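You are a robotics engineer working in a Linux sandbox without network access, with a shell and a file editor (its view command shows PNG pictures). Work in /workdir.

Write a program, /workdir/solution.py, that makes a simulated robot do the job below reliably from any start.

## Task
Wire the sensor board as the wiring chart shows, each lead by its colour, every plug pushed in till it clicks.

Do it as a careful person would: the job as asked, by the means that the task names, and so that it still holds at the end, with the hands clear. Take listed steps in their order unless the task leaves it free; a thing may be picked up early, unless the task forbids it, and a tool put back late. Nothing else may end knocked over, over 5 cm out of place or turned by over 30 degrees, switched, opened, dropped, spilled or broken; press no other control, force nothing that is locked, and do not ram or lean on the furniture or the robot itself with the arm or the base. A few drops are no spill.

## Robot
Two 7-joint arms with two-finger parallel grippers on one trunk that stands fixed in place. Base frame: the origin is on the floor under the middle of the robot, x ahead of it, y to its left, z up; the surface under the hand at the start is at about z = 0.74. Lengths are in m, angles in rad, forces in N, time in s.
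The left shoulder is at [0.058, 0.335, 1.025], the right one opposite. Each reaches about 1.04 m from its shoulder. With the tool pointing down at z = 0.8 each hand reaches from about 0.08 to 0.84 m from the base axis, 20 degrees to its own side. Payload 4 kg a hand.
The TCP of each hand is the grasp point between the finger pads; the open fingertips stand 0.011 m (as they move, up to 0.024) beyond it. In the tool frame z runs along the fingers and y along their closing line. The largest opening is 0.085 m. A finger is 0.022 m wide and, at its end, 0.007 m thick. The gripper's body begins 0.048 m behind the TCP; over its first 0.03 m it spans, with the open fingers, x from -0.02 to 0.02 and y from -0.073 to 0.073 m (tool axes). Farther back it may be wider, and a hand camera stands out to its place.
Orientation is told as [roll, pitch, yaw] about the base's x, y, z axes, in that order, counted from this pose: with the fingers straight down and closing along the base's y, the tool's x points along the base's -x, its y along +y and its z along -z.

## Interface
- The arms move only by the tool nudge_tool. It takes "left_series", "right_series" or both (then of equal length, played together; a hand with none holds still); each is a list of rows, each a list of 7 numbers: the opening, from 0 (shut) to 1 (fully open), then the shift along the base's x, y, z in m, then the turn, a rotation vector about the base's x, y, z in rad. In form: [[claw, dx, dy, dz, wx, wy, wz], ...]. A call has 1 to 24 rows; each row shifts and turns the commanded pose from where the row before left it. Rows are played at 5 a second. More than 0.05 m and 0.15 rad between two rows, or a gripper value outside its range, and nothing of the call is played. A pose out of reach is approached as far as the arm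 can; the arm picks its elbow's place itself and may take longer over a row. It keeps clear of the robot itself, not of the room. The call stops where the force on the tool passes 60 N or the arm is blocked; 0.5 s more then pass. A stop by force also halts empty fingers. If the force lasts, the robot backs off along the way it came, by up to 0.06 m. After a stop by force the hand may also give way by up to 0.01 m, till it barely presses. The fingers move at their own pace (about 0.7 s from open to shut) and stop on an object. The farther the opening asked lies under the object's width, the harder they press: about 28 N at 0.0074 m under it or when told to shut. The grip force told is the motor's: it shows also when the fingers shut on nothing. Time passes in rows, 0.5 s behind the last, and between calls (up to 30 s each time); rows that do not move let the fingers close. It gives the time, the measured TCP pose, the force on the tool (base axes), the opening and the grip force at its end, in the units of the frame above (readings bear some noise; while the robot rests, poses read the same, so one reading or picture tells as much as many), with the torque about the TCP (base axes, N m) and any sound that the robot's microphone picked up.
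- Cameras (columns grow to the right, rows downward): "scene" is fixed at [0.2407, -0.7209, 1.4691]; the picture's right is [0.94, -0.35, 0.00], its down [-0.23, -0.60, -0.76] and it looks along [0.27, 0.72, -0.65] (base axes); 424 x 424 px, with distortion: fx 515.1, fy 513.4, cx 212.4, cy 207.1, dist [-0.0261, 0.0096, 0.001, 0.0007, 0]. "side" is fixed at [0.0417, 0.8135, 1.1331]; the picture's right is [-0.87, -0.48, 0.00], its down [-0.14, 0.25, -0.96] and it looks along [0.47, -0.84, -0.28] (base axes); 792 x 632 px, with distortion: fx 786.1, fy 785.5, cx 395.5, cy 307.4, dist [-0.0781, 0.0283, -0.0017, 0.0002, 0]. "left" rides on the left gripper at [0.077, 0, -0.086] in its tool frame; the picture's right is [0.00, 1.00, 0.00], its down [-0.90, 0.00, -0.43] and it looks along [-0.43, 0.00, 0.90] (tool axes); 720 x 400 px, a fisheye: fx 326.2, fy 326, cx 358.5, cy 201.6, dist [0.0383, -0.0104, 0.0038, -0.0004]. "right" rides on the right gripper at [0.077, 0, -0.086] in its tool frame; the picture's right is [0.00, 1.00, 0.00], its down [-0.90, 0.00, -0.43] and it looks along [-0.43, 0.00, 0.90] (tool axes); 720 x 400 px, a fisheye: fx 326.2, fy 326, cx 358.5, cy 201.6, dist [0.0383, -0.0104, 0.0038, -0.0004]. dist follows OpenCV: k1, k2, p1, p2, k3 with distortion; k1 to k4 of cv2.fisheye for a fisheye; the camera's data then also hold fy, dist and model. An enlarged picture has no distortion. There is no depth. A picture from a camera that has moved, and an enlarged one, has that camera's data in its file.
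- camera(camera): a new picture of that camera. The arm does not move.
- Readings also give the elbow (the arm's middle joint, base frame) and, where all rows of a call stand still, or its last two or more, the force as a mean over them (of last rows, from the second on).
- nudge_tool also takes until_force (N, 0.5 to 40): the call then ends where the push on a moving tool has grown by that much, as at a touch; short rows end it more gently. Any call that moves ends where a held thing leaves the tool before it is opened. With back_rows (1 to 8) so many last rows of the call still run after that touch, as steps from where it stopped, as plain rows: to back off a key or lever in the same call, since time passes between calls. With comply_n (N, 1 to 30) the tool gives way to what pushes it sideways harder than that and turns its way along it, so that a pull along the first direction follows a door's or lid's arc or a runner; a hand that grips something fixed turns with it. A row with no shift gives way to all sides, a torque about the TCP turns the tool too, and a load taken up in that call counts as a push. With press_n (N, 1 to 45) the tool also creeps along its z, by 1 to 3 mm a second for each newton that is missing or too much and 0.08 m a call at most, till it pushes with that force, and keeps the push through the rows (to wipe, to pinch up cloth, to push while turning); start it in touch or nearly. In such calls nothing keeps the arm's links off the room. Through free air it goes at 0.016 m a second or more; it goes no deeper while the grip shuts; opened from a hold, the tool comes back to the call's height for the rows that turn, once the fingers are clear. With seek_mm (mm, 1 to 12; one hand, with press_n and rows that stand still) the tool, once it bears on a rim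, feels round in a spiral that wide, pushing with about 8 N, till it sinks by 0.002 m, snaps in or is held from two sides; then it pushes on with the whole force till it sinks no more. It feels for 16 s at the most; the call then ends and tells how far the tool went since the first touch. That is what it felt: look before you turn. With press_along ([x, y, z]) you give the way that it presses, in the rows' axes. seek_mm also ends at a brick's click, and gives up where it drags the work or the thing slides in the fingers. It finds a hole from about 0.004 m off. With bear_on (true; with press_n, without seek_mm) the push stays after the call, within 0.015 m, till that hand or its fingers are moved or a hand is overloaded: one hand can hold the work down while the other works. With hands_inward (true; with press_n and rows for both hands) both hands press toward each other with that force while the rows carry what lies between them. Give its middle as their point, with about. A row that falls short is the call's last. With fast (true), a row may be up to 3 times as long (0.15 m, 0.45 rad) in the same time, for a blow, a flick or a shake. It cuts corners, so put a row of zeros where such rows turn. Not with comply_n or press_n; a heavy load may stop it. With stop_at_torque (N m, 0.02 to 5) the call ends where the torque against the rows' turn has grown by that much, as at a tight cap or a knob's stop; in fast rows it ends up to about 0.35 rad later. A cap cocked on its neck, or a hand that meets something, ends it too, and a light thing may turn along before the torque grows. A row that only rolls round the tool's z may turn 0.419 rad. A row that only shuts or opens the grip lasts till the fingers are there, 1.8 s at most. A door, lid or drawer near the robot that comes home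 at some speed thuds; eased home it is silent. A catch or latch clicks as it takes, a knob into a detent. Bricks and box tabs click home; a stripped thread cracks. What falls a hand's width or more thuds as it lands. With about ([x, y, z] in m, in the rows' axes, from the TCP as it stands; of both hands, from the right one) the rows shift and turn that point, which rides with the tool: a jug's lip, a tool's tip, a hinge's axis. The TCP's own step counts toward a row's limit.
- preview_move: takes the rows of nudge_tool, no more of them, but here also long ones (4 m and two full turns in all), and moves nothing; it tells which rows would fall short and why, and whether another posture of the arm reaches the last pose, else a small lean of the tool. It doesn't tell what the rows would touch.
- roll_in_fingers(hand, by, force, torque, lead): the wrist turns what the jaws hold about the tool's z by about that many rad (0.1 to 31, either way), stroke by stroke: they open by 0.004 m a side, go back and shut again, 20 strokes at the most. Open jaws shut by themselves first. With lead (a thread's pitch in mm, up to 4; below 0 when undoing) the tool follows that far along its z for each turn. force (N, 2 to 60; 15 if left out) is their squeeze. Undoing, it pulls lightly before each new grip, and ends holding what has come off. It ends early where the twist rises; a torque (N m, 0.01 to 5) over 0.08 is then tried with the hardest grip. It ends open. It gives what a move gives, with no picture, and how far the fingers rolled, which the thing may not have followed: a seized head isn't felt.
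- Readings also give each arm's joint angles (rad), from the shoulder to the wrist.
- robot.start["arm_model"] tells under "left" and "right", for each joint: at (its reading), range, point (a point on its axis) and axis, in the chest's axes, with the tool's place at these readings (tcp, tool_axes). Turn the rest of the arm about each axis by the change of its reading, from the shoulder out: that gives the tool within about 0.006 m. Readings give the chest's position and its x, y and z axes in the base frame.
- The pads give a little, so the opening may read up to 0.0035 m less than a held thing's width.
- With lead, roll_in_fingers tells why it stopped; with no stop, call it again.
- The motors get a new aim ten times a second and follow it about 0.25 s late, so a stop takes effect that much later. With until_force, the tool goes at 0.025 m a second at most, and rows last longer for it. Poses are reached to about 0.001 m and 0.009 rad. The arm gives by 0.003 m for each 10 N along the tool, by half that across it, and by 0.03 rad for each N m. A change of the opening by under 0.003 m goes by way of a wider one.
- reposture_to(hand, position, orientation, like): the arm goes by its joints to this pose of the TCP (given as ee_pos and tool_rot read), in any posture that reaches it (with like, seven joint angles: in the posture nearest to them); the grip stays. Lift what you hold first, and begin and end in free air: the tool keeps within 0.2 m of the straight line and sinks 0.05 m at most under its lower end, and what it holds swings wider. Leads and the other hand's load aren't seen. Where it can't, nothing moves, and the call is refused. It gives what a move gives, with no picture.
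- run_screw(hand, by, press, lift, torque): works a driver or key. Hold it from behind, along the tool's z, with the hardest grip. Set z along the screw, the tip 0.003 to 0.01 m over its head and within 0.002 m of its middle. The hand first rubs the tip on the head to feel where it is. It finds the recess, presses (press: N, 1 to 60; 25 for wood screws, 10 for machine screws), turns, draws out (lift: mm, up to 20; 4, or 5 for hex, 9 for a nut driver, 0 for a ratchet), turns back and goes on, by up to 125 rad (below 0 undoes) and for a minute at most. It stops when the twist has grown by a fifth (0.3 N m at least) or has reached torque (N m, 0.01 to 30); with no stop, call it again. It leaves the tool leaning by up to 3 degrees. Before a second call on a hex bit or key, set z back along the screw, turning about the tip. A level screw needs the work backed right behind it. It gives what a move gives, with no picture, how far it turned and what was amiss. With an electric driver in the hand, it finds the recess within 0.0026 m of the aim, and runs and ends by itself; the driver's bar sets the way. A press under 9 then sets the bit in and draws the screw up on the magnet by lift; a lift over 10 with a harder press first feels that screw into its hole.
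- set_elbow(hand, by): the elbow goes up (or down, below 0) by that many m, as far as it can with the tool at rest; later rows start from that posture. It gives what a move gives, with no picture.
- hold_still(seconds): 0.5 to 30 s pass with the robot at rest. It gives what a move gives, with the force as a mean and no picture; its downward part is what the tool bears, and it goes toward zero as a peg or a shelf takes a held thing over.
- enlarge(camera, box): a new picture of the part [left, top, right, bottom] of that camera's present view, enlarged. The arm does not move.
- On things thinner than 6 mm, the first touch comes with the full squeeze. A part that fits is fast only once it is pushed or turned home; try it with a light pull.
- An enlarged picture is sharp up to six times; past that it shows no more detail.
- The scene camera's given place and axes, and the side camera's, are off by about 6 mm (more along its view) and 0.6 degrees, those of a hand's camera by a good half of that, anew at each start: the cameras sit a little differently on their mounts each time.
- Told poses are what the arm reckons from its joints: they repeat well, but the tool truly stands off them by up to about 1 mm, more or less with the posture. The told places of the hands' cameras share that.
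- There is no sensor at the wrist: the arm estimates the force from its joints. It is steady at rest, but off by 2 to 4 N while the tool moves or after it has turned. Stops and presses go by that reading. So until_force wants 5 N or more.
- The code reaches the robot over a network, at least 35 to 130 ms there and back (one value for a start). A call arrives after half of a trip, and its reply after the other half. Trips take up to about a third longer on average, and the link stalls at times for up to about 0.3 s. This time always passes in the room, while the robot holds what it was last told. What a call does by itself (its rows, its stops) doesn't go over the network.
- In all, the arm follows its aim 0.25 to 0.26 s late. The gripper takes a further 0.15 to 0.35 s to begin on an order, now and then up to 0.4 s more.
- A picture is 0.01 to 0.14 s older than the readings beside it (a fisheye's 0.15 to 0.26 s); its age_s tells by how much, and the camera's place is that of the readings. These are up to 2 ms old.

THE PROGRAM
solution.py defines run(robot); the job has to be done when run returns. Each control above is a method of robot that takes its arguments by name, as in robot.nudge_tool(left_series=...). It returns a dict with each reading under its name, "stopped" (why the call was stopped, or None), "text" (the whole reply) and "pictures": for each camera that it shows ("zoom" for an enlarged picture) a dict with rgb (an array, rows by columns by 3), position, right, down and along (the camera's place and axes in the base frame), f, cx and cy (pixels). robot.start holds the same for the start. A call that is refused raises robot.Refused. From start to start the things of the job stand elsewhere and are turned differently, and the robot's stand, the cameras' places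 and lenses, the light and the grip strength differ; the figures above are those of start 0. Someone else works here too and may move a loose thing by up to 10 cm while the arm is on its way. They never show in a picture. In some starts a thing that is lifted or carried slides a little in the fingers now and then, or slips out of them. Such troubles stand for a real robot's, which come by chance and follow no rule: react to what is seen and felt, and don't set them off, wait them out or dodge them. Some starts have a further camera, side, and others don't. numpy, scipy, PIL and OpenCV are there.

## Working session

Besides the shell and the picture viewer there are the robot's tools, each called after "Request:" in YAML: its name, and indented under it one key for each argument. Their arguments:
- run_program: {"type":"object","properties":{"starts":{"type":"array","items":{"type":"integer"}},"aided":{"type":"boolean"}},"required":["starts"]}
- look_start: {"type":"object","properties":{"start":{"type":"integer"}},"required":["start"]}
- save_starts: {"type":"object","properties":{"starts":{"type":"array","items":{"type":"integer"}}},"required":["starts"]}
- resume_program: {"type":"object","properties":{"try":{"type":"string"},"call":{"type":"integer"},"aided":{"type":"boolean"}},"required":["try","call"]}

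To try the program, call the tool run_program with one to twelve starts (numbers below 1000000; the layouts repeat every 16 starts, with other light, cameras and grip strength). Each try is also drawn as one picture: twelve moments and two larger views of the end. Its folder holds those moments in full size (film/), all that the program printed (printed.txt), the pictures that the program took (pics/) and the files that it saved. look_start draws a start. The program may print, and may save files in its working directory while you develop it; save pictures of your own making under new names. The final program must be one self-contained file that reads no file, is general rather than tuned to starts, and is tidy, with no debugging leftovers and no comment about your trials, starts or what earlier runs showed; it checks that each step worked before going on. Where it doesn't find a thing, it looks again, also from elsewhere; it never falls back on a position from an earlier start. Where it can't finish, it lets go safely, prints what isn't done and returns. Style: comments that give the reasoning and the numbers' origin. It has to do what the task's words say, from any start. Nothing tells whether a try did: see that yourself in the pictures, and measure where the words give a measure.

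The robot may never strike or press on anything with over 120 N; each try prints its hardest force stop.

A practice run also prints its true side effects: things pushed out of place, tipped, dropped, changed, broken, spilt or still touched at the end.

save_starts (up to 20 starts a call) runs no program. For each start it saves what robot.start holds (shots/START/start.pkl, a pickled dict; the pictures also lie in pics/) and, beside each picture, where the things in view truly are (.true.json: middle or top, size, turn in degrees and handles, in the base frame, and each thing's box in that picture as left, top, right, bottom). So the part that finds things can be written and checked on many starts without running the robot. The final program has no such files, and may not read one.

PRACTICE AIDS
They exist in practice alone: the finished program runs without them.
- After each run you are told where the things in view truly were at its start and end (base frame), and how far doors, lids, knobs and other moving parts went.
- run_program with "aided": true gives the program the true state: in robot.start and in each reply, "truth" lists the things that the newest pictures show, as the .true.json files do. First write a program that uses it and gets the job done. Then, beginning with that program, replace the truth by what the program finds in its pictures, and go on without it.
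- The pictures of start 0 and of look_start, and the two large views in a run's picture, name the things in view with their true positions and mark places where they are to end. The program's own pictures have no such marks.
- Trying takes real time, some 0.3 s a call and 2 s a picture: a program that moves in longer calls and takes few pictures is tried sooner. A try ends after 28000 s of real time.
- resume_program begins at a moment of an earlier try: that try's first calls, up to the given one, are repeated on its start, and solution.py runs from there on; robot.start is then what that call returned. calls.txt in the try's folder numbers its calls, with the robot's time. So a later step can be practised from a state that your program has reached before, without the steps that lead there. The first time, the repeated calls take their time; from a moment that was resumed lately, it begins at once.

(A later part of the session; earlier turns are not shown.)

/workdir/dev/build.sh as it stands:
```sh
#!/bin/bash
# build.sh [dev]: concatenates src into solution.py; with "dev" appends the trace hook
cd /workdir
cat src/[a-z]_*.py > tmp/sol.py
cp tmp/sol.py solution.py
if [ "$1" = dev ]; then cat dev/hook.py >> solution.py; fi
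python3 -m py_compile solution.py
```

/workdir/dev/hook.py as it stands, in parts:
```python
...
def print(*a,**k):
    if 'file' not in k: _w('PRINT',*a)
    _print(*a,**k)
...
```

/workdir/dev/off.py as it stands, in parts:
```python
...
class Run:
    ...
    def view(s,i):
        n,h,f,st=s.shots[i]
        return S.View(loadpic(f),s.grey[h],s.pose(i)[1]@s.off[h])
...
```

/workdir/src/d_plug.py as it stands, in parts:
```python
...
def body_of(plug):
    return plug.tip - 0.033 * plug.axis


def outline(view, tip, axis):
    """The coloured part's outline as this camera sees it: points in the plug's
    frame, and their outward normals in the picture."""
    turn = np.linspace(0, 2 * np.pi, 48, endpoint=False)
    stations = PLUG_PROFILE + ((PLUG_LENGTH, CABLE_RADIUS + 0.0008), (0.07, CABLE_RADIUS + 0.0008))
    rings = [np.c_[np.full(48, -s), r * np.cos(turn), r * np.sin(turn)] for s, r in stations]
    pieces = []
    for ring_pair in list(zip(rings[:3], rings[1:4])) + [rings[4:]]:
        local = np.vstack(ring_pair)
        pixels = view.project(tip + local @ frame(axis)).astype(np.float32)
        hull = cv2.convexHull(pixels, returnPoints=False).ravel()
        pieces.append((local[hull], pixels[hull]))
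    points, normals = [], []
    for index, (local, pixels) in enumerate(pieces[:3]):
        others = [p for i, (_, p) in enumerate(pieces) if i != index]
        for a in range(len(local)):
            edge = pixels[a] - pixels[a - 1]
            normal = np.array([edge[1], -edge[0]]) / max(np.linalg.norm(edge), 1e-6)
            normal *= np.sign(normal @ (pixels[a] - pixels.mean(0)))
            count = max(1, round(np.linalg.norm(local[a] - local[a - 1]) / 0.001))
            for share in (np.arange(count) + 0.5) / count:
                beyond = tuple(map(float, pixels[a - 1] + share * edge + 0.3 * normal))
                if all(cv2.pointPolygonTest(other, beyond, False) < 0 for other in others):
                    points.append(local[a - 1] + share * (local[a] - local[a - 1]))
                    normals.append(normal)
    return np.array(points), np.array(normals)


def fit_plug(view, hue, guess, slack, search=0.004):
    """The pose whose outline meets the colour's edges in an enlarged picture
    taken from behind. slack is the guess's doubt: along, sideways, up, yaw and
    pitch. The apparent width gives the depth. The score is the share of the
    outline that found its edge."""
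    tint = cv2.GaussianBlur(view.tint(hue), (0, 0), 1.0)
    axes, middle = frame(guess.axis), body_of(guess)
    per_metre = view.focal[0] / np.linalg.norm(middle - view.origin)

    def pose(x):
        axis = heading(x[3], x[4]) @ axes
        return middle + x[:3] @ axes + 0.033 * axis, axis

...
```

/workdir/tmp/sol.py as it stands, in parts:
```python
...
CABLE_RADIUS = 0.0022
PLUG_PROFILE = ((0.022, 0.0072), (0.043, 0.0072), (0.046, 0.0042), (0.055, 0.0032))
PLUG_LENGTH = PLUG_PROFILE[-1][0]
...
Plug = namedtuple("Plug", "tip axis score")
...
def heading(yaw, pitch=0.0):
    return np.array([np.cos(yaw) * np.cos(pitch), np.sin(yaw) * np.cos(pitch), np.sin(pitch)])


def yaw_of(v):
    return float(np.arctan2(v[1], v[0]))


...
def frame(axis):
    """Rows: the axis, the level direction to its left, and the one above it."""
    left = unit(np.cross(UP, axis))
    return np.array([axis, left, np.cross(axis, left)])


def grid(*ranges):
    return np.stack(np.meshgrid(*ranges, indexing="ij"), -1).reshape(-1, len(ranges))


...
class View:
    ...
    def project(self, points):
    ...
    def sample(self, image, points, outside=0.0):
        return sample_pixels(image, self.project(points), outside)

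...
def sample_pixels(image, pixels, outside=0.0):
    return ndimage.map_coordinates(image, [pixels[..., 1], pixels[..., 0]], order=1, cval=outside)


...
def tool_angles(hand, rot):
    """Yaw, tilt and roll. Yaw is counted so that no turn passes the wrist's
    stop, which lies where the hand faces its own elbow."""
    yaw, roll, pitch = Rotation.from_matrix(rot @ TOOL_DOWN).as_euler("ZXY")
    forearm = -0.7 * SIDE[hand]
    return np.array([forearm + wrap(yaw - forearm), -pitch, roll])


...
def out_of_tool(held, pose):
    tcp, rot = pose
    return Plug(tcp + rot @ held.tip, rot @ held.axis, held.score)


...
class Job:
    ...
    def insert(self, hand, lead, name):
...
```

View /workdir/tmp/m.png

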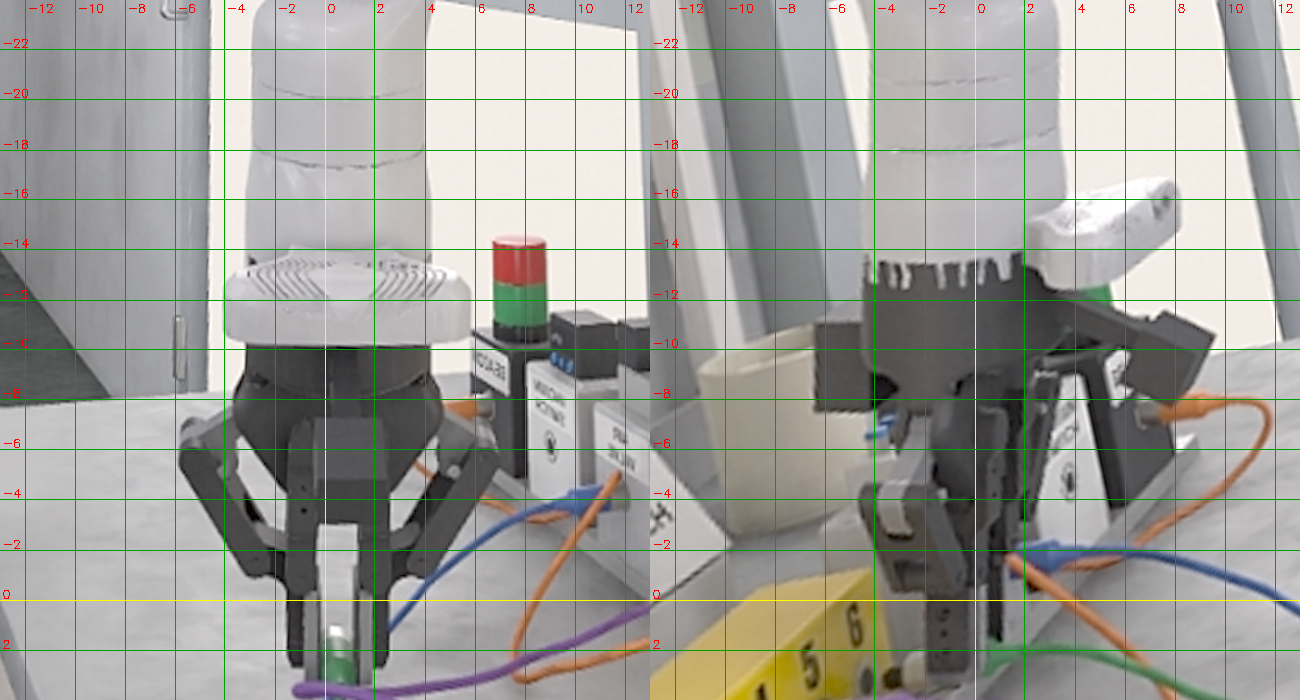

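```bash
cd /workdir
python3 - <<'E'
p='src/d_plug.py'; s=open(p).read()
a=s.index('def outline('); 
s=s[:a]+'''def outline(view, tip, axis):
    """The coloured part's outline as this camera sees it: points in the plug's
    frame, and their outward normals in the picture."""
    turn = np.linspace(0, 2 * np.pi, 48, endpoint=False)
    stations = PLUG_PROFILE + ((PLUG_LENGTH, CABLE_RADIUS + 0.0003), (0.07, CABLE_RADIUS + 0.0003))
    rings = [np.c_[np.full(48, -s), r * np.cos(turn), r * np.sin(turn)] for s, r in stations]
    pieces = []
    for ring_pair in list(zip(rings[:3], rings[1:4])) + [rings[4:]]:
        local = np.vstack(ring_pair)
        pixels = view.project(tip + local @ frame(axis)).astype(np.float32)
        hull = cv2.convexHull(pixels, returnPoints=False).ravel()
        pieces.append((local[hull], pixels[hull]))
    points, normals = [], []
    for index, (local, pixels) in enumerate(pieces[:3]):
        others = [p for i, (_, p) in enumerate(pieces) if i != index]
        for a in range(len(local)):
            edge = pixels[a] - pixels[a - 1]
            normal = np.array([edge[1], -edge[0]]) / max(np.linalg.norm(edge), 1e-6)
            normal *= np.sign(normal @ (pixels[a] - pixels.mean(0)))
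            count = max(1, round(np.linalg.norm(local[a] - local[a - 1]) / 0.001))
            for share in (np.arange(count) + 0.5) / count:
                beyond = tuple(map(float, pixels[a - 1] + share * edge + 0.3 * normal))
                if all(cv2.pointPolygonTest(other, beyond, False) < 0 for other in others):
                    points.append(local[a - 1] + share * (local[a] - local[a - 1]))
                    normals.append(normal)
    return np.array(points), np.array(normals)


def fit_plug(view, hue, guess, slack, start=None, search=0.004, half_width=1.0):
    """The pose whose outline meets the colour's edges in an enlarged picture
    taken from behind. slack is the guess's doubt: along, sideways, up, yaw and
    pitch; the search begins that many (start) off it. Edges more than half_width
    beside the axis are left out. The score is the share of the outline that
    found its edge."""
    tint = cv2.GaussianBlur(view.tint(hue), (0, 0), 1.0)
    axes, middle = frame(guess.axis), body_of(guess)
    per_metre = view.focal[0] / np.linalg.norm(middle - view.origin)
    # A sixth unknown is how far the colour bleeds over its edge in this picture.
    slack = np.r_[slack, BLEED_SLACK]

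    def pose(x):
        axis = heading(x[3], x[4]) @ axes
        return middle + x[:3] @ axes + 0.033 * axis, axis

    def seen(x, local):
        tip, axis = pose(x)
        return view.project(tip + local @ frame(axis))

    x, score = np.zeros(6) if start is None else np.r_[start, 0.0], 0.0
    for reach in (search, 0.6 * search, 0.0015, 0.001, 0.0007):
        local, normals = outline(view, *pose(x))
        keep = np.abs(local[:, 1]) < half_width
        local, normals = local[keep], normals[keep]
        pixels = seen(x, local)
        steps = np.linspace(-1, 1, 41) * reach * per_metre
        line = pixels[:, None] + steps[:, None] * normals[:, None]
        gap = max(1.5, 0.2 * reach * per_metre) * normals[:, None]
        drop = sample_pixels(tint, line - gap) - sample_pixels(tint, line + gap)
        # Near the strongest drop the response is flat, so take its middle.
        near = np.abs(steps - steps[drop.argmax(1)][:, None]) <= np.linalg.norm(gap[0])
        weight = np.clip(drop - 0.6 * drop.max(1, keepdims=True), 1e-9, None) * near
        edge = (weight @ steps) / weight.sum(1)
        sure = np.clip(drop.max(1) / 0.2 - 0.25, 0, 1)

        def misses(x):
            return (np.sum((seen(x, local) - pixels) * normals, 1) - edge) / per_metre + BLEED + x[5]

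        # Neighbouring points err together, so each counts as if 0.5 mm in doubt.
        x = least_squares(lambda x: np.r_[sure * misses(x) / 0.0005, x / slack], x, x_scale=slack,
                          loss="soft_l1", f_scale=FS, max_nfev=20).x
        score = np.mean((sure > 0.5) & (np.abs(misses(x)) < 0.0005))
    return Plug(*pose(x), score)


BLEED, BLEED_SLACK, FS = 0.0, 0.0001, 0.6


def fit_held_plug(view, hue, guess, slack=(0.003, 0.0005, 0.001, 0.02, 0.06), half_width=0.0058):
    """As fit_plug, for a plug between the pads. They fix it sideways, but it may
    have slid along itself or tipped, so the best overlap is searched first. The
    pads mirror the colour, so the edges next to them are left out."""
    inside = grid(np.linspace(0.024, 0.042, 7), (-0.005, 0, 0.005), (0.005,))
    inside = np.vstack([inside, grid(np.linspace(0.047, 0.054, 4), (-0.002, 0.002), (0.0,))])
    outside = np.vstack([grid((0.013, 0.016, 0.019), (-0.003, 0, 0.003), (0.007,)),
                         grid((0.053, 0.056, 0.059), (-0.0056, 0.0056), (0.0,))])
    mask, axes = view.mask(hue), frame(guess.axis)

    def overlap(slide, pitch):
        axis = heading(0.0, pitch) @ axes
        tip = body_of(guess) + slide * guess.axis + 0.033 * axis
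        filled, spilled = (view.sample(mask, tip + (p * [-1, 1, 1]) @ frame(axis)).mean() for p in (inside, outside))
        return filled - 0.7 * spilled - 0.1 * abs(pitch) - 2 * abs(slide)

    slide, pitch = max(grid(np.arange(-0.02, 0.0201, 0.001), np.arange(-0.6, 0.61, 0.1)), key=lambda x: overlap(*x))
    return fit_plug(view, hue, guess, slack, [slide, 0, 0, 0, pitch], 0.0025, half_width)
'''
open(p,'w').write(s)
E
dev/build.sh dev
cat > tmp/t7.py <<'E'
import sys; sys.path.insert(0,'/workdir/dev')
from off import *
H={'blue':225,'yellow':45,'orange':19,'purple':268,'green':133}
r=Run('008'); L=[];Hd=[]
for i,(n,h,f,st) in enumerate(r.shots):
    if r.log[n][0]!='enlarge': continue
    w=r.log[n][1]['box'][2]-r.log[n][1]['box'][0]; pose=r.pose(i)
    T=[t for t in r.log[n][2]['truth'] if 'plug' in t['name']]
    if not T or w>220: continue
    aim=pose[0]+pose[1]@[-.0064,0,.021]-(0.055*S.UP if w==220 else 0)
    t=min(T,key=lambda t:np.linalg.norm(np.array(t['centre'])-aim))
    if np.linalg.norm(t['centre']-aim)>.02: continue
    (L if w==220 else Hd).append((n,r.view(i),pose,t))
def err(p,t):
    a=S.heading(S.yaw_of(p.axis)); e=(p.tip-.0275*p.axis-t['centre'])
    return [1000*e@a,1000*e@np.cross(S.UP,a),1000*e[2],np.degrees(np.arcsin(p.axis[2]))-(t['tilt']-90),p.score]
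np.set_printoptions(precision=1,suppress=True,linewidth=150)
for bleed,bs in((0,1e-5),(0.00005,0.00005),(0.00005,0.0002)):
    S.BLEED,S.BLEED_SLACK=bleed,bs; E=[]
    for n,v,pose,t in L:
        a=S.heading(S.tool_angles('left',pose[1])[0]); c=np.r_[t['centre'][:2],S.LYING_Z]
        p=S.fit_plug(v,H[t['name'].split()[0]],S.Plug(c+.0275*a+[.001,.001,0],a,0),np.array([0.005, 0.004, 0.002, 0.2, 0.06])); E.append(err(p,t))
    E=np.array(E); print('lying',bleed,bs,E.mean(0),E.std(0),E[:,2])
for bleed,bs,fs,hw,sl in((0,1e-5,.6,1,(0.004, 0.0005, 0.002, 0.02, 0.15)),(0,1e-5,.6,.0058,(0.004, 0.0005, 0.002, 0.02, 0.15)),(0.00005,.0001,.6,.0058,(0.004, 0.0005, 0.002, 0.02, 0.15)),(0.00005,.0001,.6,.0058,(0.003, 0.0005, 0.001, 0.02, 0.06)),(0.00005,.0001,2,.0058,(0.003, 0.0005, 0.001, 0.02, 0.06))):
    S.BLEED,S.BLEED_SLACK,S.FS=bleed,bs,fs; E=[]
    for n,v,pose,t in Hd:
        g=S.out_of_tool(S.Plug(np.array([-.0334,0,.0274]),np.array([-np.cos(.19),0,np.sin(.19)]),0),pose)
        E.append(err(S.fit_held_plug(v,H[t['name'].split()[0]],g,np.array(sl),hw),t))
    E=np.array(E); tz=E[:,2]+27.5*np.radians(E[:,3]); print('held',bleed,bs,fs,hw,E.mean(0),E.std(0),'\n   tipz',tz,'\n   pitch',E[:,3])
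E
python3 tmp/t7.py
```

```text
lying 0 1e-05 [-1.2 -0.4  0.8  0.5  1. ] [1.2 1.1 1.1 1.1 0.1] [ 1.1  0.1  2.1  2.9  1.2  1.5  2.7  1.5  0.8  0.1  0.   0.2  0.2  1.  -1.2 -0.7]
lying 5e-05 5e-05 [-0.6 -0.3 -0.1  0.9  1. ] [1.  1.1 0.8 1.1 0.1] [ 0.4 -0.6  1.1  1.4 -0.5  0.3  1.   0.4  0.2 -0.5 -0.7 -0.6 -0.6  0.2 -1.7 -1.4]
lying 5e-05 0.0002 [-0.1 -0.3 -0.8  1.2  1. ] [0.9 1.1 0.9 1.2 0.1] [ 0.2 -0.4  0.3  0.3 -3.  -2.7 -0.7 -0.6 -0.1  0.  -0.9 -1.  -0.9 -0.2 -1.4 -1.1]
held 0 1e-05 0.6 1 [-0.4  0.   1.1 -1.   0.7] [1.1 0.5 1.2 1.9 0.2] 
   tipz [ 0.9 -0.6  1.5 -1.3 -1.1  1.3  1.7  1.6  1.3  0.4 -0.1 -0.6  3. ] 
   pitch [ 1.5  0.9 -2.8 -1.9 -4.1 -2.  -0.4 -2.1 -0.8 -2.1 -1.3 -0.8  3.4]
held 0 1e-05 0.6 0.0058 [ 0.1  0.   0.7 -0.2  0.8] [0.6 0.5 0.8 1.9 0.3] 
   tipz [ 0.9 -0.6  1.6 -1.3 -1.1  1.2  1.8  1.3  1.3  0.4 -0.  -0.6  3. ] 
   pitch [ 1.3  0.9  1.3 -1.9 -4.1  1.1  0.2  0.5 -0.8 -2.1 -1.4 -0.8  3.4]
held 5e-05 0.0001 0.6 0.0058 [ 0.2  0.   0.5 -0.2  0.8] [0.6 0.5 0.8 1.9 0.3] 
   tipz [ 0.5 -0.6  1.3 -1.3 -1.1  0.9  1.5  1.1  1.3  0.4 -0.4 -0.6  3. ] 
   pitch [ 1.4  0.9  1.2 -1.9 -4.1  1.   0.3  0.4 -0.8 -2.1 -1.4 -0.8  3.4]
held 5e-05 0.0001 0.6 0.0058 [ 0.3  0.   0.5 -0.2  0.8] [0.8 0.5 0.8 1.9 0.3] 
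   tipz [ 0.2 -0.6  1.2 -1.3 -1.1  0.9  1.4  1.   1.3  0.4 -0.5 -0.6  3. ] 
   pitch [ 1.9  0.9  1.2 -1.9 -4.1  1.1  0.1  0.3 -0.8 -2.1 -1.5 -0.8  3.4]
held 5e-05 0.0001 2 0.0058 [ 0.3  0.   0.5 -0.3  0.8] [0.8 0.5 0.8 1.9 0.3] 
   tipz [ 0.1 -0.6  1.2 -1.3 -1.1  1.   1.1  1.   1.3  0.4 -0.5 -0.6  3. ] 
   pitch [ 1.9  0.9  1.2 -1.9 -4.1  1.  -0.6  0.1 -0.8 -2.1 -1.5 -0.8  3.4]
```

```bash
cd /workdir && python3 - <<'E'
p='src/d_plug.py'; s=open(p).read()
s=s.replace('''        x = least_squares(lambda x: np.r_[sure * misses(x) / 0.0005, x / slack], x, x_scale=slack,
                          loss="soft_l1", f_scale=FS, max_nfev=20).x
''','''        x = x + slack * least_squares(lambda d: np.r_[sure * misses(x + slack * d) / 0.0005, x / slack + d],
                                      np.zeros(6), loss="soft_l1", f_scale=FS, max_nfev=20).x
''')
open(p,'w').write(s)
E
dev/build.sh dev; python3 tmp/t7.py
```

```text
lying 0 1e-05 [-1.2 -0.4  0.8  0.5  1. ] [1.2 1.1 1.1 1.1 0.1] [ 1.1  0.1  2.1  2.9  1.2  1.5  2.7  1.5  0.8  0.1  0.   0.2  0.2  1.  -1.2 -0.7]
lying 5e-05 5e-05 [-0.6 -0.3 -0.1  0.9  1. ] [1.  1.1 0.8 1.1 0.1] [ 0.4 -0.6  1.1  1.4 -0.5  0.3  1.   0.4  0.2 -0.5 -0.7 -0.6 -0.6  0.2 -1.7 -1.4]
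lying 5e-05 0.0002 [-0.1 -0.3 -0.8  1.2  1. ] [0.9 1.1 0.9 1.2 0.1] [ 0.2 -0.4  0.3  0.3 -3.  -2.7 -0.7 -0.6 -0.1  0.  -0.9 -1.  -0.9 -0.2 -1.4 -1.1]
held 0 1e-05 0.6 1 [-0.6  0.1  1.6 -1.1  0.8] [1.2 0.4 1.3 2.4 0. ] 
   tipz [ 0.8  1.   1.5  0.4  0.5  1.4  1.7  1.6  2.3  2.1 -0.1  1.1  0.2] 
   pitch [ 1.5  0.9 -2.8 -0.4 -8.3 -1.9 -0.4 -2.1 -0.4  0.1 -1.3 -0.5  1.3]
held 0 1e-05 0.6 0.0058 [-0.1  0.   1.2 -0.2  1. ] [1.  0.5 1.1 2.5 0. ] 
   tipz [ 0.9  1.   1.6  0.4  0.6  1.2  1.8  1.3  2.3  2.1 -0.   0.9  0.4] 
   pitch [ 1.3  2.3  1.3 -0.2 -8.2  1.1  0.2  0.5  0.5  0.1 -1.4  0.   0.2]
held 5e-05 0.0001 0.6 0.0058 [ 0.3  0.   0.8 -0.2  1. ] [1.  0.5 1.1 2.5 0. ] 
   tipz [ 0.5  0.6  1.3  0.  -0.2  0.9  1.5  1.1  2.   1.8 -0.4  0.4  0.2] 
   pitch [ 1.4  2.3  1.2 -0.1 -8.3  1.   0.3  0.4  0.4  0.1 -1.4  0.   0.1]
held 5e-05 0.0001 0.6 0.0058 [ 0.5  0.   0.6 -0.   1. ] [0.8 0.5 0.8 1.9 0. ] 
   tipz [ 0.2  0.5  1.2 -0.1 -1.1  0.9  1.4  1.   2.   1.7 -0.5  0.2  0.5] 
   pitch [ 1.9  2.2  1.2 -0.1 -5.7  1.1  0.1  0.3  0.1 -0.1 -1.5  0.1 -0.1]
held 5e-05 0.0001 2 0.0058 [ 0.5  0.   0.6 -0.2  1. ] [0.8 0.5 0.8 2.1 0. ] 
   tipz [ 0.1  0.5  1.2 -0.1 -1.6  1.   1.1  1.   2.   1.7 -0.5  0.2  0.6] 
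   pitch [ 1.9  2.2  1.2 -0.1 -6.6  1.  -0.6  0.1  0.1 -0.2 -1.5  0.1  0.1]
```

```bash
cd /workdir && ls -la . src dev && wc -l src/*.py
```

```text
.:
total 100
drwxr-xr-x 10 agent agent  4096 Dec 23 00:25 .
drwxr-xr-x 22 root  root   4096 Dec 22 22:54 ..
drwxr-xr-x  2 agent agent  4096 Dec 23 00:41 __pycache__
drwxr-xr-x  2 agent agent  4096 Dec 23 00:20 dev
drwxr-xr-x  2 agent agent  4096 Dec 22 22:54 pics
drwxr-xr-x 11 agent agent  4096 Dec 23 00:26 runs
drwxr-xr-x 38 agent agent  4096 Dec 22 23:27 shots
-rw-r--r--  1 agent agent 53853 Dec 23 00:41 solution.py
drwxr-xr-x  2 agent agent  4096 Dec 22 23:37 src
drwxr-xr-x  3 agent agent  4096 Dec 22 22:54 start0
drwxr-xr-x  2 agent agent  4096 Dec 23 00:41 tmp

dev:
total 48
drwxr-xr-x  2 agent agent 4096 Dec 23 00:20 .
drwxr-xr-x 10 agent agent 4096 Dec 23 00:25 ..
-rwxr-xr-x  1 agent agent  262 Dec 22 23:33 build.sh
-rw-r--r--  1 agent agent 3123 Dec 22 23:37 hook.py
-rw-r--r--  1 agent agent 1031 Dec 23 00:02 kin.py
-rw-r--r--  1 agent agent 2215 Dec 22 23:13 lib.py
-rw-r--r--  1 agent agent  669 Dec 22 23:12 m.py
-rw-r--r--  1 agent agent  605 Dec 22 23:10 mont.py
-rw-r--r--  1 agent agent 1631 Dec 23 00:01 off.py
-rw-r--r--  1 agent agent  568 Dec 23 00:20 pics.py
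-rw-r--r--  1 agent agent  702 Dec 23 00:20 tr.py
-rw-r--r--  1 agent agent  446 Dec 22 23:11 truth.py

src:
total 68
drwxr-xr-x  2 agent agent  4096 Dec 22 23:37 .
drwxr-xr-x 10 agent agent  4096 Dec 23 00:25 ..
-rw-r--r--  1 agent agent  2842 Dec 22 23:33 a_head.py
-rw-r--r--  1 agent agent  6029 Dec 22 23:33 b_view.py
-rw-r--r--  1 agent agent  9594 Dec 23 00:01 c_board.py
-rw-r--r--  1 agent agent  7950 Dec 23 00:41 d_plug.py
-rw-r--r--  1 agent agent  7196 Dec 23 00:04 e_arms.py
-rw-r--r--  1 agent agent 17119 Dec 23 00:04 f_job.py
   91 src/a_head.py
  123 src/b_view.py
  197 src/c_board.py
  149 src/d_plug.py
  162 src/e_arms.py
  359 src/f_job.py
 1081 total
```

```bash
cd /workdir && cat src/a_head.py src/b_view.py src/c_board.py
```

```text
"""Wire the sensor board as its chart shows.

The program calibrates both hand cameras on the robot's own finger pads, finds
the sockets, reads the chart and the device labels, and then plugs in one lead
after the other. Each plug is gripped from above, measured in the fingers, set
before its socket and pushed in until it clicks. Lengths are in m, angles in
rad, forces in N; all places are in the base frame unless a comment says else.
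"""
from collections import namedtuple

import cv2
import numpy as np
from scipy import ndimage
from scipy.optimize import least_squares, linear_sum_assignment, minimize
from scipy.spatial.transform import Rotation

HANDS = ("left", "right")
SIDE = {"left": 1.0, "right": -1.0}
UP = np.array([0.0, 0.0, 1.0])

# The robot, from its description.
TABLE_Z = 0.74
MAX_OPENING = 0.085
TOOL_DOWN = np.diag([-1.0, 1.0, -1.0])
CAMERA_IN_TOOL = np.array([0.077, 0.0, -0.086])
FINGER_HALF_WIDTH = 0.011
FINGER_THICKNESS = 0.007

# The parts, measured in enlarged pictures. A plug, counted from its tip: black
# nose to 11 mm, steel collar to 22 mm, then the coloured body and its boot.
NOSE_LENGTH = 0.011
PLUG_RADIUS = 0.0075
CABLE_RADIUS = 0.0022
PLUG_PROFILE = ((0.022, 0.0072), (0.043, 0.0072), (0.046, 0.0042), (0.055, 0.0032))
PLUG_LENGTH = PLUG_PROFILE[-1][0]
LYING_Z = TABLE_Z + PLUG_RADIUS
# All sockets lie in one upright plane, 50 mm over the table.
SOCKET_Z = TABLE_Z + 0.05
PORT_PITCH = 0.034
PORT_COUNT = 6
BLOCK_HUE = 47.0

Plug = namedtuple("Plug", "tip axis score")


class Setback(Exception):
    """A step did not work; the job can go on after a new look."""


class GiveUp(Exception):
    """The job cannot go on."""


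def unit(v):
    v = np.asarray(v, float)
    return v / np.linalg.norm(v, axis=-1, keepdims=True)


def heading(yaw, pitch=0.0):
    return np.array([np.cos(yaw) * np.cos(pitch), np.sin(yaw) * np.cos(pitch), np.sin(pitch)])


def yaw_of(v):
    return float(np.arctan2(v[1], v[0]))


def wrap(angle):
    return (angle + np.pi) % (2 * np.pi) - np.pi


def frame(axis):
    """Rows: the axis, the level direction to its left, and the one above it."""
    left = unit(np.cross(UP, axis))
    return np.array([axis, left, np.cross(axis, left)])


def grid(*ranges):
    return np.stack(np.meshgrid(*ranges, indexing="ij"), -1).reshape(-1, len(ranges))


def disc(diameter):
    return cv2.getStructuringElement(cv2.MORPH_ELLIPSE, (diameter | 1, diameter | 1))


def blobs(mask, least_area):
    """The (column, row) pixels of each connected patch, the largest first."""
    count, labels, stats, _ = cv2.connectedComponentsWithStats(mask.astype(np.uint8))
    large = [i for i in range(1, count) if stats[i, cv2.CC_STAT_AREA] >= least_area]
    large.sort(key=lambda i: -stats[i, cv2.CC_STAT_AREA])
    return [np.argwhere(labels == i)[:, ::-1].astype(float) for i in large]


# ---------------------------------------------------------------- pictures

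class View:
    """A hand camera's picture, white-balanced so that the table reads about 1."""

    def __init__(self, picture, grey, shift=(0.0, 0.0, 0.0)):
        self.picture = picture
        self.origin = np.asarray(picture["position"], float) + shift
        self.axes = np.array([picture[k] for k in ("right", "down", "along")], float)
        self.focal = np.array([picture["f"], picture.get("fy", picture["f"])])
        self.centre = np.array([picture["cx"], picture["cy"]])
        self.fisheye = picture.get("model") == "fisheye"
        rgb = cv2.GaussianBlur(picture["rgb"].astype(np.float32), (0, 0), 0.6)
        rgb /= np.asarray(grey, np.float32)
        self.light = rgb.mean(2)
        self.value = rgb.max(2)
        self.hue = cv2.cvtColor(rgb, cv2.COLOR_RGB2HSV)[..., 0]
        # The added 0.1 keeps the grain of dark pixels from passing for colour.
        self.saturation = (self.value - rgb.min(2)) / (self.value + 0.1)

    def _stretch(self, angle):
        return 1 + sum(k * angle ** (2 * i + 2) for i, k in enumerate(self.picture["dist"]))

    def project(self, points):
        c = (np.asarray(points) - self.origin) @ self.axes.T
        if self.fisheye:
            r = np.maximum(np.hypot(c[..., 0], c[..., 1]), 1e-9)
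            angle = np.arctan2(r, c[..., 2])
            scale = angle * self._stretch(np.minimum(angle, 1.5)) / r
        else:
            scale = 1 / np.maximum(c[..., 2], 1e-4)
        return c[..., :2] * scale[..., None] * self.focal + self.centre

    def rays(self, pixels):
        q = (np.asarray(pixels, float) - self.centre) / self.focal
        depth = np.ones(q.shape[:-1])
        if self.fisheye:
            r = np.maximum(np.linalg.norm(q, axis=-1), 1e-9)
            angle = r
            for _ in range(6):
                angle = r / self._stretch(angle)
            q, depth = q * (np.sin(angle) / r)[..., None], np.cos(angle)
        return unit(np.concatenate([q, depth[..., None]], -1)) @ self.axes

    def on_plane(self, pixels, point, normal):
        rays = self.rays(pixels)
        return self.origin + rays * ((point - self.origin) @ normal / (rays @ normal))[..., None]

    def sample(self, image, points, outside=0.0):
        return sample_pixels(image, self.project(points), outside)

    def tint(self, hue):
        """Saturation where the hue is this one. The nearest two hues of the
        leads, orange and yellow, lie 25 degrees apart; the gate shuts half way."""
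        apart = np.abs((self.hue - hue + 180) % 360 - 180)
        return self.saturation * np.clip((14 - apart) / 4, 0, 1)

    def mask(self, hue):
        """0 to 1: greys stay under a saturation of 0.15, the leads reach 0.45 or more."""
        return np.clip((self.tint(hue) - 0.15) / 0.2, 0, 1)


def sample_pixels(image, pixels, outside=0.0):
    return ndimage.map_coordinates(image, [pixels[..., 1], pixels[..., 0]], order=1, cval=outside)


def sheet(corner, across, down, width, height, step):
    """Points of a flat sheet, as rows by columns by 3, for a rectified picture."""
    columns = np.arange(0, width, step)[None, :, None] * across
    rows = np.arange(0, height, step)[:, None, None] * down
    return corner + columns + rows


def table_grey(picture):
    """The table fills the upper middle of the picture when the hand points down."""
    rgb = picture["rgb"]
    height, width = rgb.shape[:2]
    pixels = rgb[height // 20:height // 2, width // 6:-width // 6].reshape(-1, 3).astype(float)
    plain = (pixels.min(1) > 0.7 * pixels.max(1)) & (pixels.max(1) > 50)
    return np.median(pixels[plain] if plain.any() else pixels, 0)


def pad_edges(opening):
    """Edges of the open pads in the tool frame: points, their direction and the
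    way to the brighter side. A pad is 22 by 37.5 mm and ends 11 mm beyond the
    TCP; its light back plate lies 1.5 to 6.9 mm behind the gripping face."""
    y = opening / 2
    edges = (((0.011, y + 0.0015, -0.0243), (0.011, y + 0.0015, 0.007), (0, 1, 0), 12),
             ((0.011, y + 0.0069, -0.0243), (0.011, y + 0.0069, -0.004), (0, -1, 0), 10),
             ((0.011, y + 0.0025, -0.0263), (0.011, y + 0.0059, -0.0263), (0, 0, 1), 5),
             ((-0.0105, y, -0.02), (-0.0105, y, 0.006), (-1, 0, 0), 10),
             ((-0.007, y, 0.011), (0.007, y, 0.011), (0, 0, 1), 8))
    one = np.array([(p, unit(np.subtract(b, a)), bright)
                    for a, b, bright, count in edges for p in np.linspace(a, b, count)])
    return np.concatenate([one, one * [1, -1, 1]]).transpose(1, 0, 2)


def camera_offset(view, tcp, rot, opening):
    """How far the camera truly sits from its told place (tool frame), and the
    fit's quality, 0 to 1. The told place is off by several mm, which is more
    than a socket forgives; the pads in the picture show by how much."""
    points, along, bright = pad_edges(opening)
    base, ahead, aside = (view.project(tcp + p @ rot.T)
                          for p in (points, points + 1e-4 * along, points + 1e-4 * bright))
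    normal = unit((ahead - base)[:, ::-1] * [-1, 1])
    normal *= np.sign(np.sum(normal * (aside - base), 1))[:, None]
    sharp = np.log(view.light + 0.06)

    def contrast(offset_mm, image):
        pixels = view.project(tcp + (points - offset_mm[..., None, :] / 1000) @ rot.T)
        step = sample_pixels(image, pixels + normal) - sample_pixels(image, pixels - normal)
        return np.tanh(step / 0.4).mean(-1)

    # The search spans four times the stated error; blurring widens its basin.
    coarse = grid(np.arange(-10, 11.0), np.arange(-10, 11.0), np.arange(-16, 17.0))
    blurred = cv2.GaussianBlur(sharp, (0, 0), 1.7)
    best = coarse[np.argmax(contrast(coarse, blurred))]
    simplex = best + np.vstack([np.zeros(3), 0.6 * np.eye(3)])
    fit = minimize(lambda mm: -contrast(mm, sharp), best, method="Nelder-Mead",
                   options={"initial_simplex": simplex, "xatol": 0.02, "fatol": 1e-4})
    return fit.x / 1000, -fit.fun


# ---------------------------------------------------------------- the board

class Board:
    """The plane of the sockets: its middle on the block, and the way in."""

    def __init__(self, middle, yaw):
        self.middle = np.array([middle[0], middle[1], SOCKET_Z])
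        self.yaw = yaw
        self.inward, self.left, _ = frame(heading(yaw))

    def point(self, front, left, z):
        return self.middle - front * self.inward + left * self.left + (z - SOCKET_Z) * UP

    def front(self, points):
        return (self.middle - points) @ self.inward

    def leftward(self, points):
        return (points - self.middle) @ self.left

    @classmethod
    def through(cls, sockets, middle):
        slope, at = np.polyfit(sockets[:, 1], sockets[:, 0], 1)
        return cls([at + slope * middle[1], middle[1]], float(np.arctan(-slope)))


def find_block(view):
    """Rough middle of the junction block, the one large yellow thing (210 mm
    long), or None. Rectified at 70 mm over the table, the mean of its height."""
    step = 0.003
    points = sheet(np.array([0.3, -0.6, TABLE_Z + 0.07]), [1, 0, 0], [0, 1, 0], 0.7, 1.2, step)
    yellow = (view.sample(view.mask(BLOCK_HUE), points) > 0.5).astype(np.uint8)
    yellow = cv2.morphologyEx(cv2.morphologyEx(yellow, cv2.MORPH_CLOSE, disc(3)), cv2.MORPH_OPEN, disc(9))
    patches = blobs(yellow, 0.004 / step ** 2)
    if not patches:
        return None
    column, row = patches[0].mean(0).round().astype(int)
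    return points[row, column]


def roundness(image, step):
    """For each pixel, the share of the variation within 10.5 mm that depends on
    the radius alone. A socket is a hole in a printed ring, so it scores near 1
    on a face of any colour, also black on black."""
    reach = int(0.0105 / step)
    radius = np.hypot(*np.mgrid[-reach:reach + 1, -reach:reach + 1])
    width = max(1.0, 0.0008 / step)
    inside = (radius <= reach).astype(np.float32)
    total, count = cv2.filter2D(image, -1, inside), inside.sum()
    spread = cv2.filter2D(image * image, -1, inside) - total ** 2 / count
    explained = -total ** 2 / count
    for low in np.arange(0, reach, width):
        ring = inside * ((radius >= low) & (radius < low + width))
        explained += cv2.filter2D(image, -1, ring) ** 2 / ring.sum()
    # The floor, a contrast of 6 %, keeps grain on a plain face from scoring.
    return explained / (spread + count * 0.06 ** 2)


def find_sockets(view, board, around, half_width, half_height):
    """Sockets in a window of the board's plane, as (point, score), best first."""
    step, rim = 0.0005, 0.011
    corner = around + (half_width + rim) * board.left + (half_height + rim) * UP
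    points = sheet(corner, -board.left, -UP, 2 * (half_width + rim), 2 * (half_height + rim), step)
    face = np.log(view.sample(view.value, points, 1.0) + 0.1).astype(np.float32)
    score = roundness(face, step)
    # The hole is darker than what lies round it.
    score[cv2.blur(face, (9, 9)) > cv2.blur(face, (37, 37))] = 0
    peaks = (score == ndimage.maximum_filter(score, 31)) & (score > 0.7)
    edge = int(rim / step)
    found = []
    for row, column in np.argwhere(peaks[edge:-edge, edge:-edge]) + edge:
        lines = (score[row, column - 1:column + 2], score[row - 1:row + 2, column])
        right, down = ((a - c) / (2 * (a - 2 * b + c) - 1e-9) for a, b, c in lines)
        found.append((points[row, column] - step * (right * board.left + down * UP), score[row, column]))
    return sorted(found, key=lambda f: -f[1])


def sockets_in_view(view, board, left, half_width, half_height):
    """Sockets seen from above; their known height gives their depth."""
    found = find_sockets(view, board, board.point(0, left, SOCKET_Z), half_width, half_height)
    return [view.on_plane(view.project(point), SOCKET_Z * UP, UP) for point, _ in found]


def pick_ports(points):
    """Six of the points that stand in a row at the ports' pitch, left to right."""
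    points = np.array(points).reshape(-1, 3)
    for first in points:
        for last in points[points[:, 1] < first[1]]:
            if abs(np.linalg.norm(last - first) / (PORT_COUNT - 1) - PORT_PITCH) < 0.0015:
                apart = np.linalg.norm(np.linspace(first, last, PORT_COUNT)[:, None] - points, axis=2)
                if apart.min(1).max() < 0.003:
                    return points[apart.argmin(1)]
    return None


# ---------------------------------------------------------------- reading

def runs_of(flags):
    edges = np.flatnonzero(np.diff(np.r_[0, flags.astype(int), 0]))
    return list(zip(edges[::2], edges[1::2]))


def ink_of(view, points):
    """Black print on white paper in a rectified patch, 0 to 1. A lead that
    hangs before the print is coloured, and so is left out."""
    value = view.sample(view.value, points, 1.0)
    ink = np.clip((0.85 - value / np.percentile(value, 85)) / 0.35, 0, 1)
    ink *= view.sample(view.saturation, points) < 0.3
    # What is dark at the patch's ends lies beyond the paper's edge.
    _, labels = cv2.connectedComponents((ink > 0.25).astype(np.uint8))
    return ink * ~np.isin(labels, np.r_[0, labels[:, 0], labels[:, -1]])


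def word_picture(ink):
    """The lines of print set in a row, in a fixed size, ready for correlation.
    Chart and labels use one typeface, so names are compared without spelling them."""
    lines = [ink[a:b] for a, b in runs_of((ink > 0.4).sum(1) >= 0.03 * ink.shape[1])]
    tallest = max((len(line) for line in lines), default=0)
    parts = []
    for line in (line for line in lines if len(line) > max(0.6 * tallest, 5)):
        columns = np.flatnonzero((line > 0.4).sum(0) >= 2)
        if len(columns) > 5:
            line = line[:, columns[0]:columns[-1] + 1].astype(np.float32)
            # A space between words is about 0.45 of the letters' height.
            parts += [cv2.resize(line, (max(1, round(line.shape[1] * 20 / len(line))), 20)), np.zeros((20, 9))]
    if not parts:
        return None
    word = cv2.resize(np.hstack(parts[:-1]), (160, 20), interpolation=cv2.INTER_AREA)
    word = cv2.GaussianBlur(word, (0, 0), 2.0, sigmaY=1.2)
    return unit((word - word.mean()).ravel())


def read_label(view, board, socket):
    """A device's label is 66 mm wide and spans 13 to 38 mm over its socket."""
    corner = socket + 0.032 * board.left + 0.0372 * UP
    return word_picture(ink_of(view, sheet(corner, -board.left, -UP, 0.064, 0.023, 0.00025)))


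def read_chart(view, board):
    """The chart's rows as (port index, hue, name picture), or None. A row is a
    yellow disc with the port's number, counted from the top, a bar in the
    lead's colour and the device's name; a port that stays free has no bar."""
    # The chart leans back by about 30 degrees behind the block. This plane is
    # only a guess that sets the print upright; the rows give the exact frame.
    step = 0.0006
    down = -(np.cos(0.52) * UP + np.sin(0.52) * board.inward)
    points = sheet(board.point(-0.25, 0.4, TABLE_Z + 0.19) - 0.24 * down, -board.left, down, 0.8, 0.44, step)
    saturation, hue = view.sample(view.saturation, points), view.hue
    discs, bars = [], []
    for patch in blobs(saturation > 0.28, 0.0002 / step ** 2):
        _, sides, _ = cv2.minAreaRect(patch.astype(np.float32))
        short, long = np.sort(sides) * step
        if 0.02 < short and long < min(1.4 * short, 0.05):
            discs.append((patch.min(0) + patch.max(0)) / 2)
        elif 0.1 < long < 0.22 and short < 0.016 and len(patch) * step ** 2 > 0.6 * short * long:
            bars.append(patch)
    # The discs stand in one column; anything else that is round stands off it.
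    discs = [d for d in discs if sum(abs(d[0] - e[0]) < 0.025 / step for e in discs) >= PORT_COUNT]
    if len(discs) != PORT_COUNT:
        return None
    discs = np.array(sorted(discs, key=lambda d: d[1]))
    pitch = (discs[-1] - discs[0]) / (PORT_COUNT - 1)

    def place(pixel):
        return points[0, 0] + step * (pixel[..., :1] * -board.left + pixel[..., 1:] * down)

    rows = []
    for patch in bars:
        middle = patch.mean(0)
        along = np.linalg.svd(patch - middle, full_matrices=False)[2][0]
        along *= np.sign(along[0])
        off_line = np.abs((discs - middle) @ [-along[1], along[0]])
        if off_line.min() > 0.3 * np.linalg.norm(pitch):
            continue
        half = np.percentile((patch - middle) @ along, 99.5)
        pixels = view.project(place(patch)).round().astype(int)
        turn = np.exp(1j * np.radians(hue[pixels[:, 1], pixels[:, 0]])).mean()
        # The name fills the last column, which is about as wide as a bar is long.
        cell = (middle + np.linspace(1.04, 2.7, 360)[None, :, None] * half * along
                + np.linspace(-0.55, 0.15, 66)[:, None, None] * pitch)
        rows.append((int(off_line.argmin()), np.degrees(np.angle(turn)) % 360,
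                     word_picture(ink_of(view, place(cell)))))
    if not rows or any(name is None for _, _, name in rows) or len({r[0] for r in rows}) < len(rows):
        return None
    return sorted(rows, key=lambda r: r[0])


def match_names(names, labels):
    """For each name the index of its label, or None if any pair is in doubt."""
    if len(labels) != len(names):
        return None
    likeness = np.array(names) @ np.array(labels).T
    rows, columns = linear_sum_assignment(-likeness)
    # Equal words correlate by 0.7 or more, different ones by under 0.45. One
    # label may be partly covered; it is then the one that is left over.
    return list(columns) if np.sum(likeness[rows, columns] < 0.55) <= 1 else None
```

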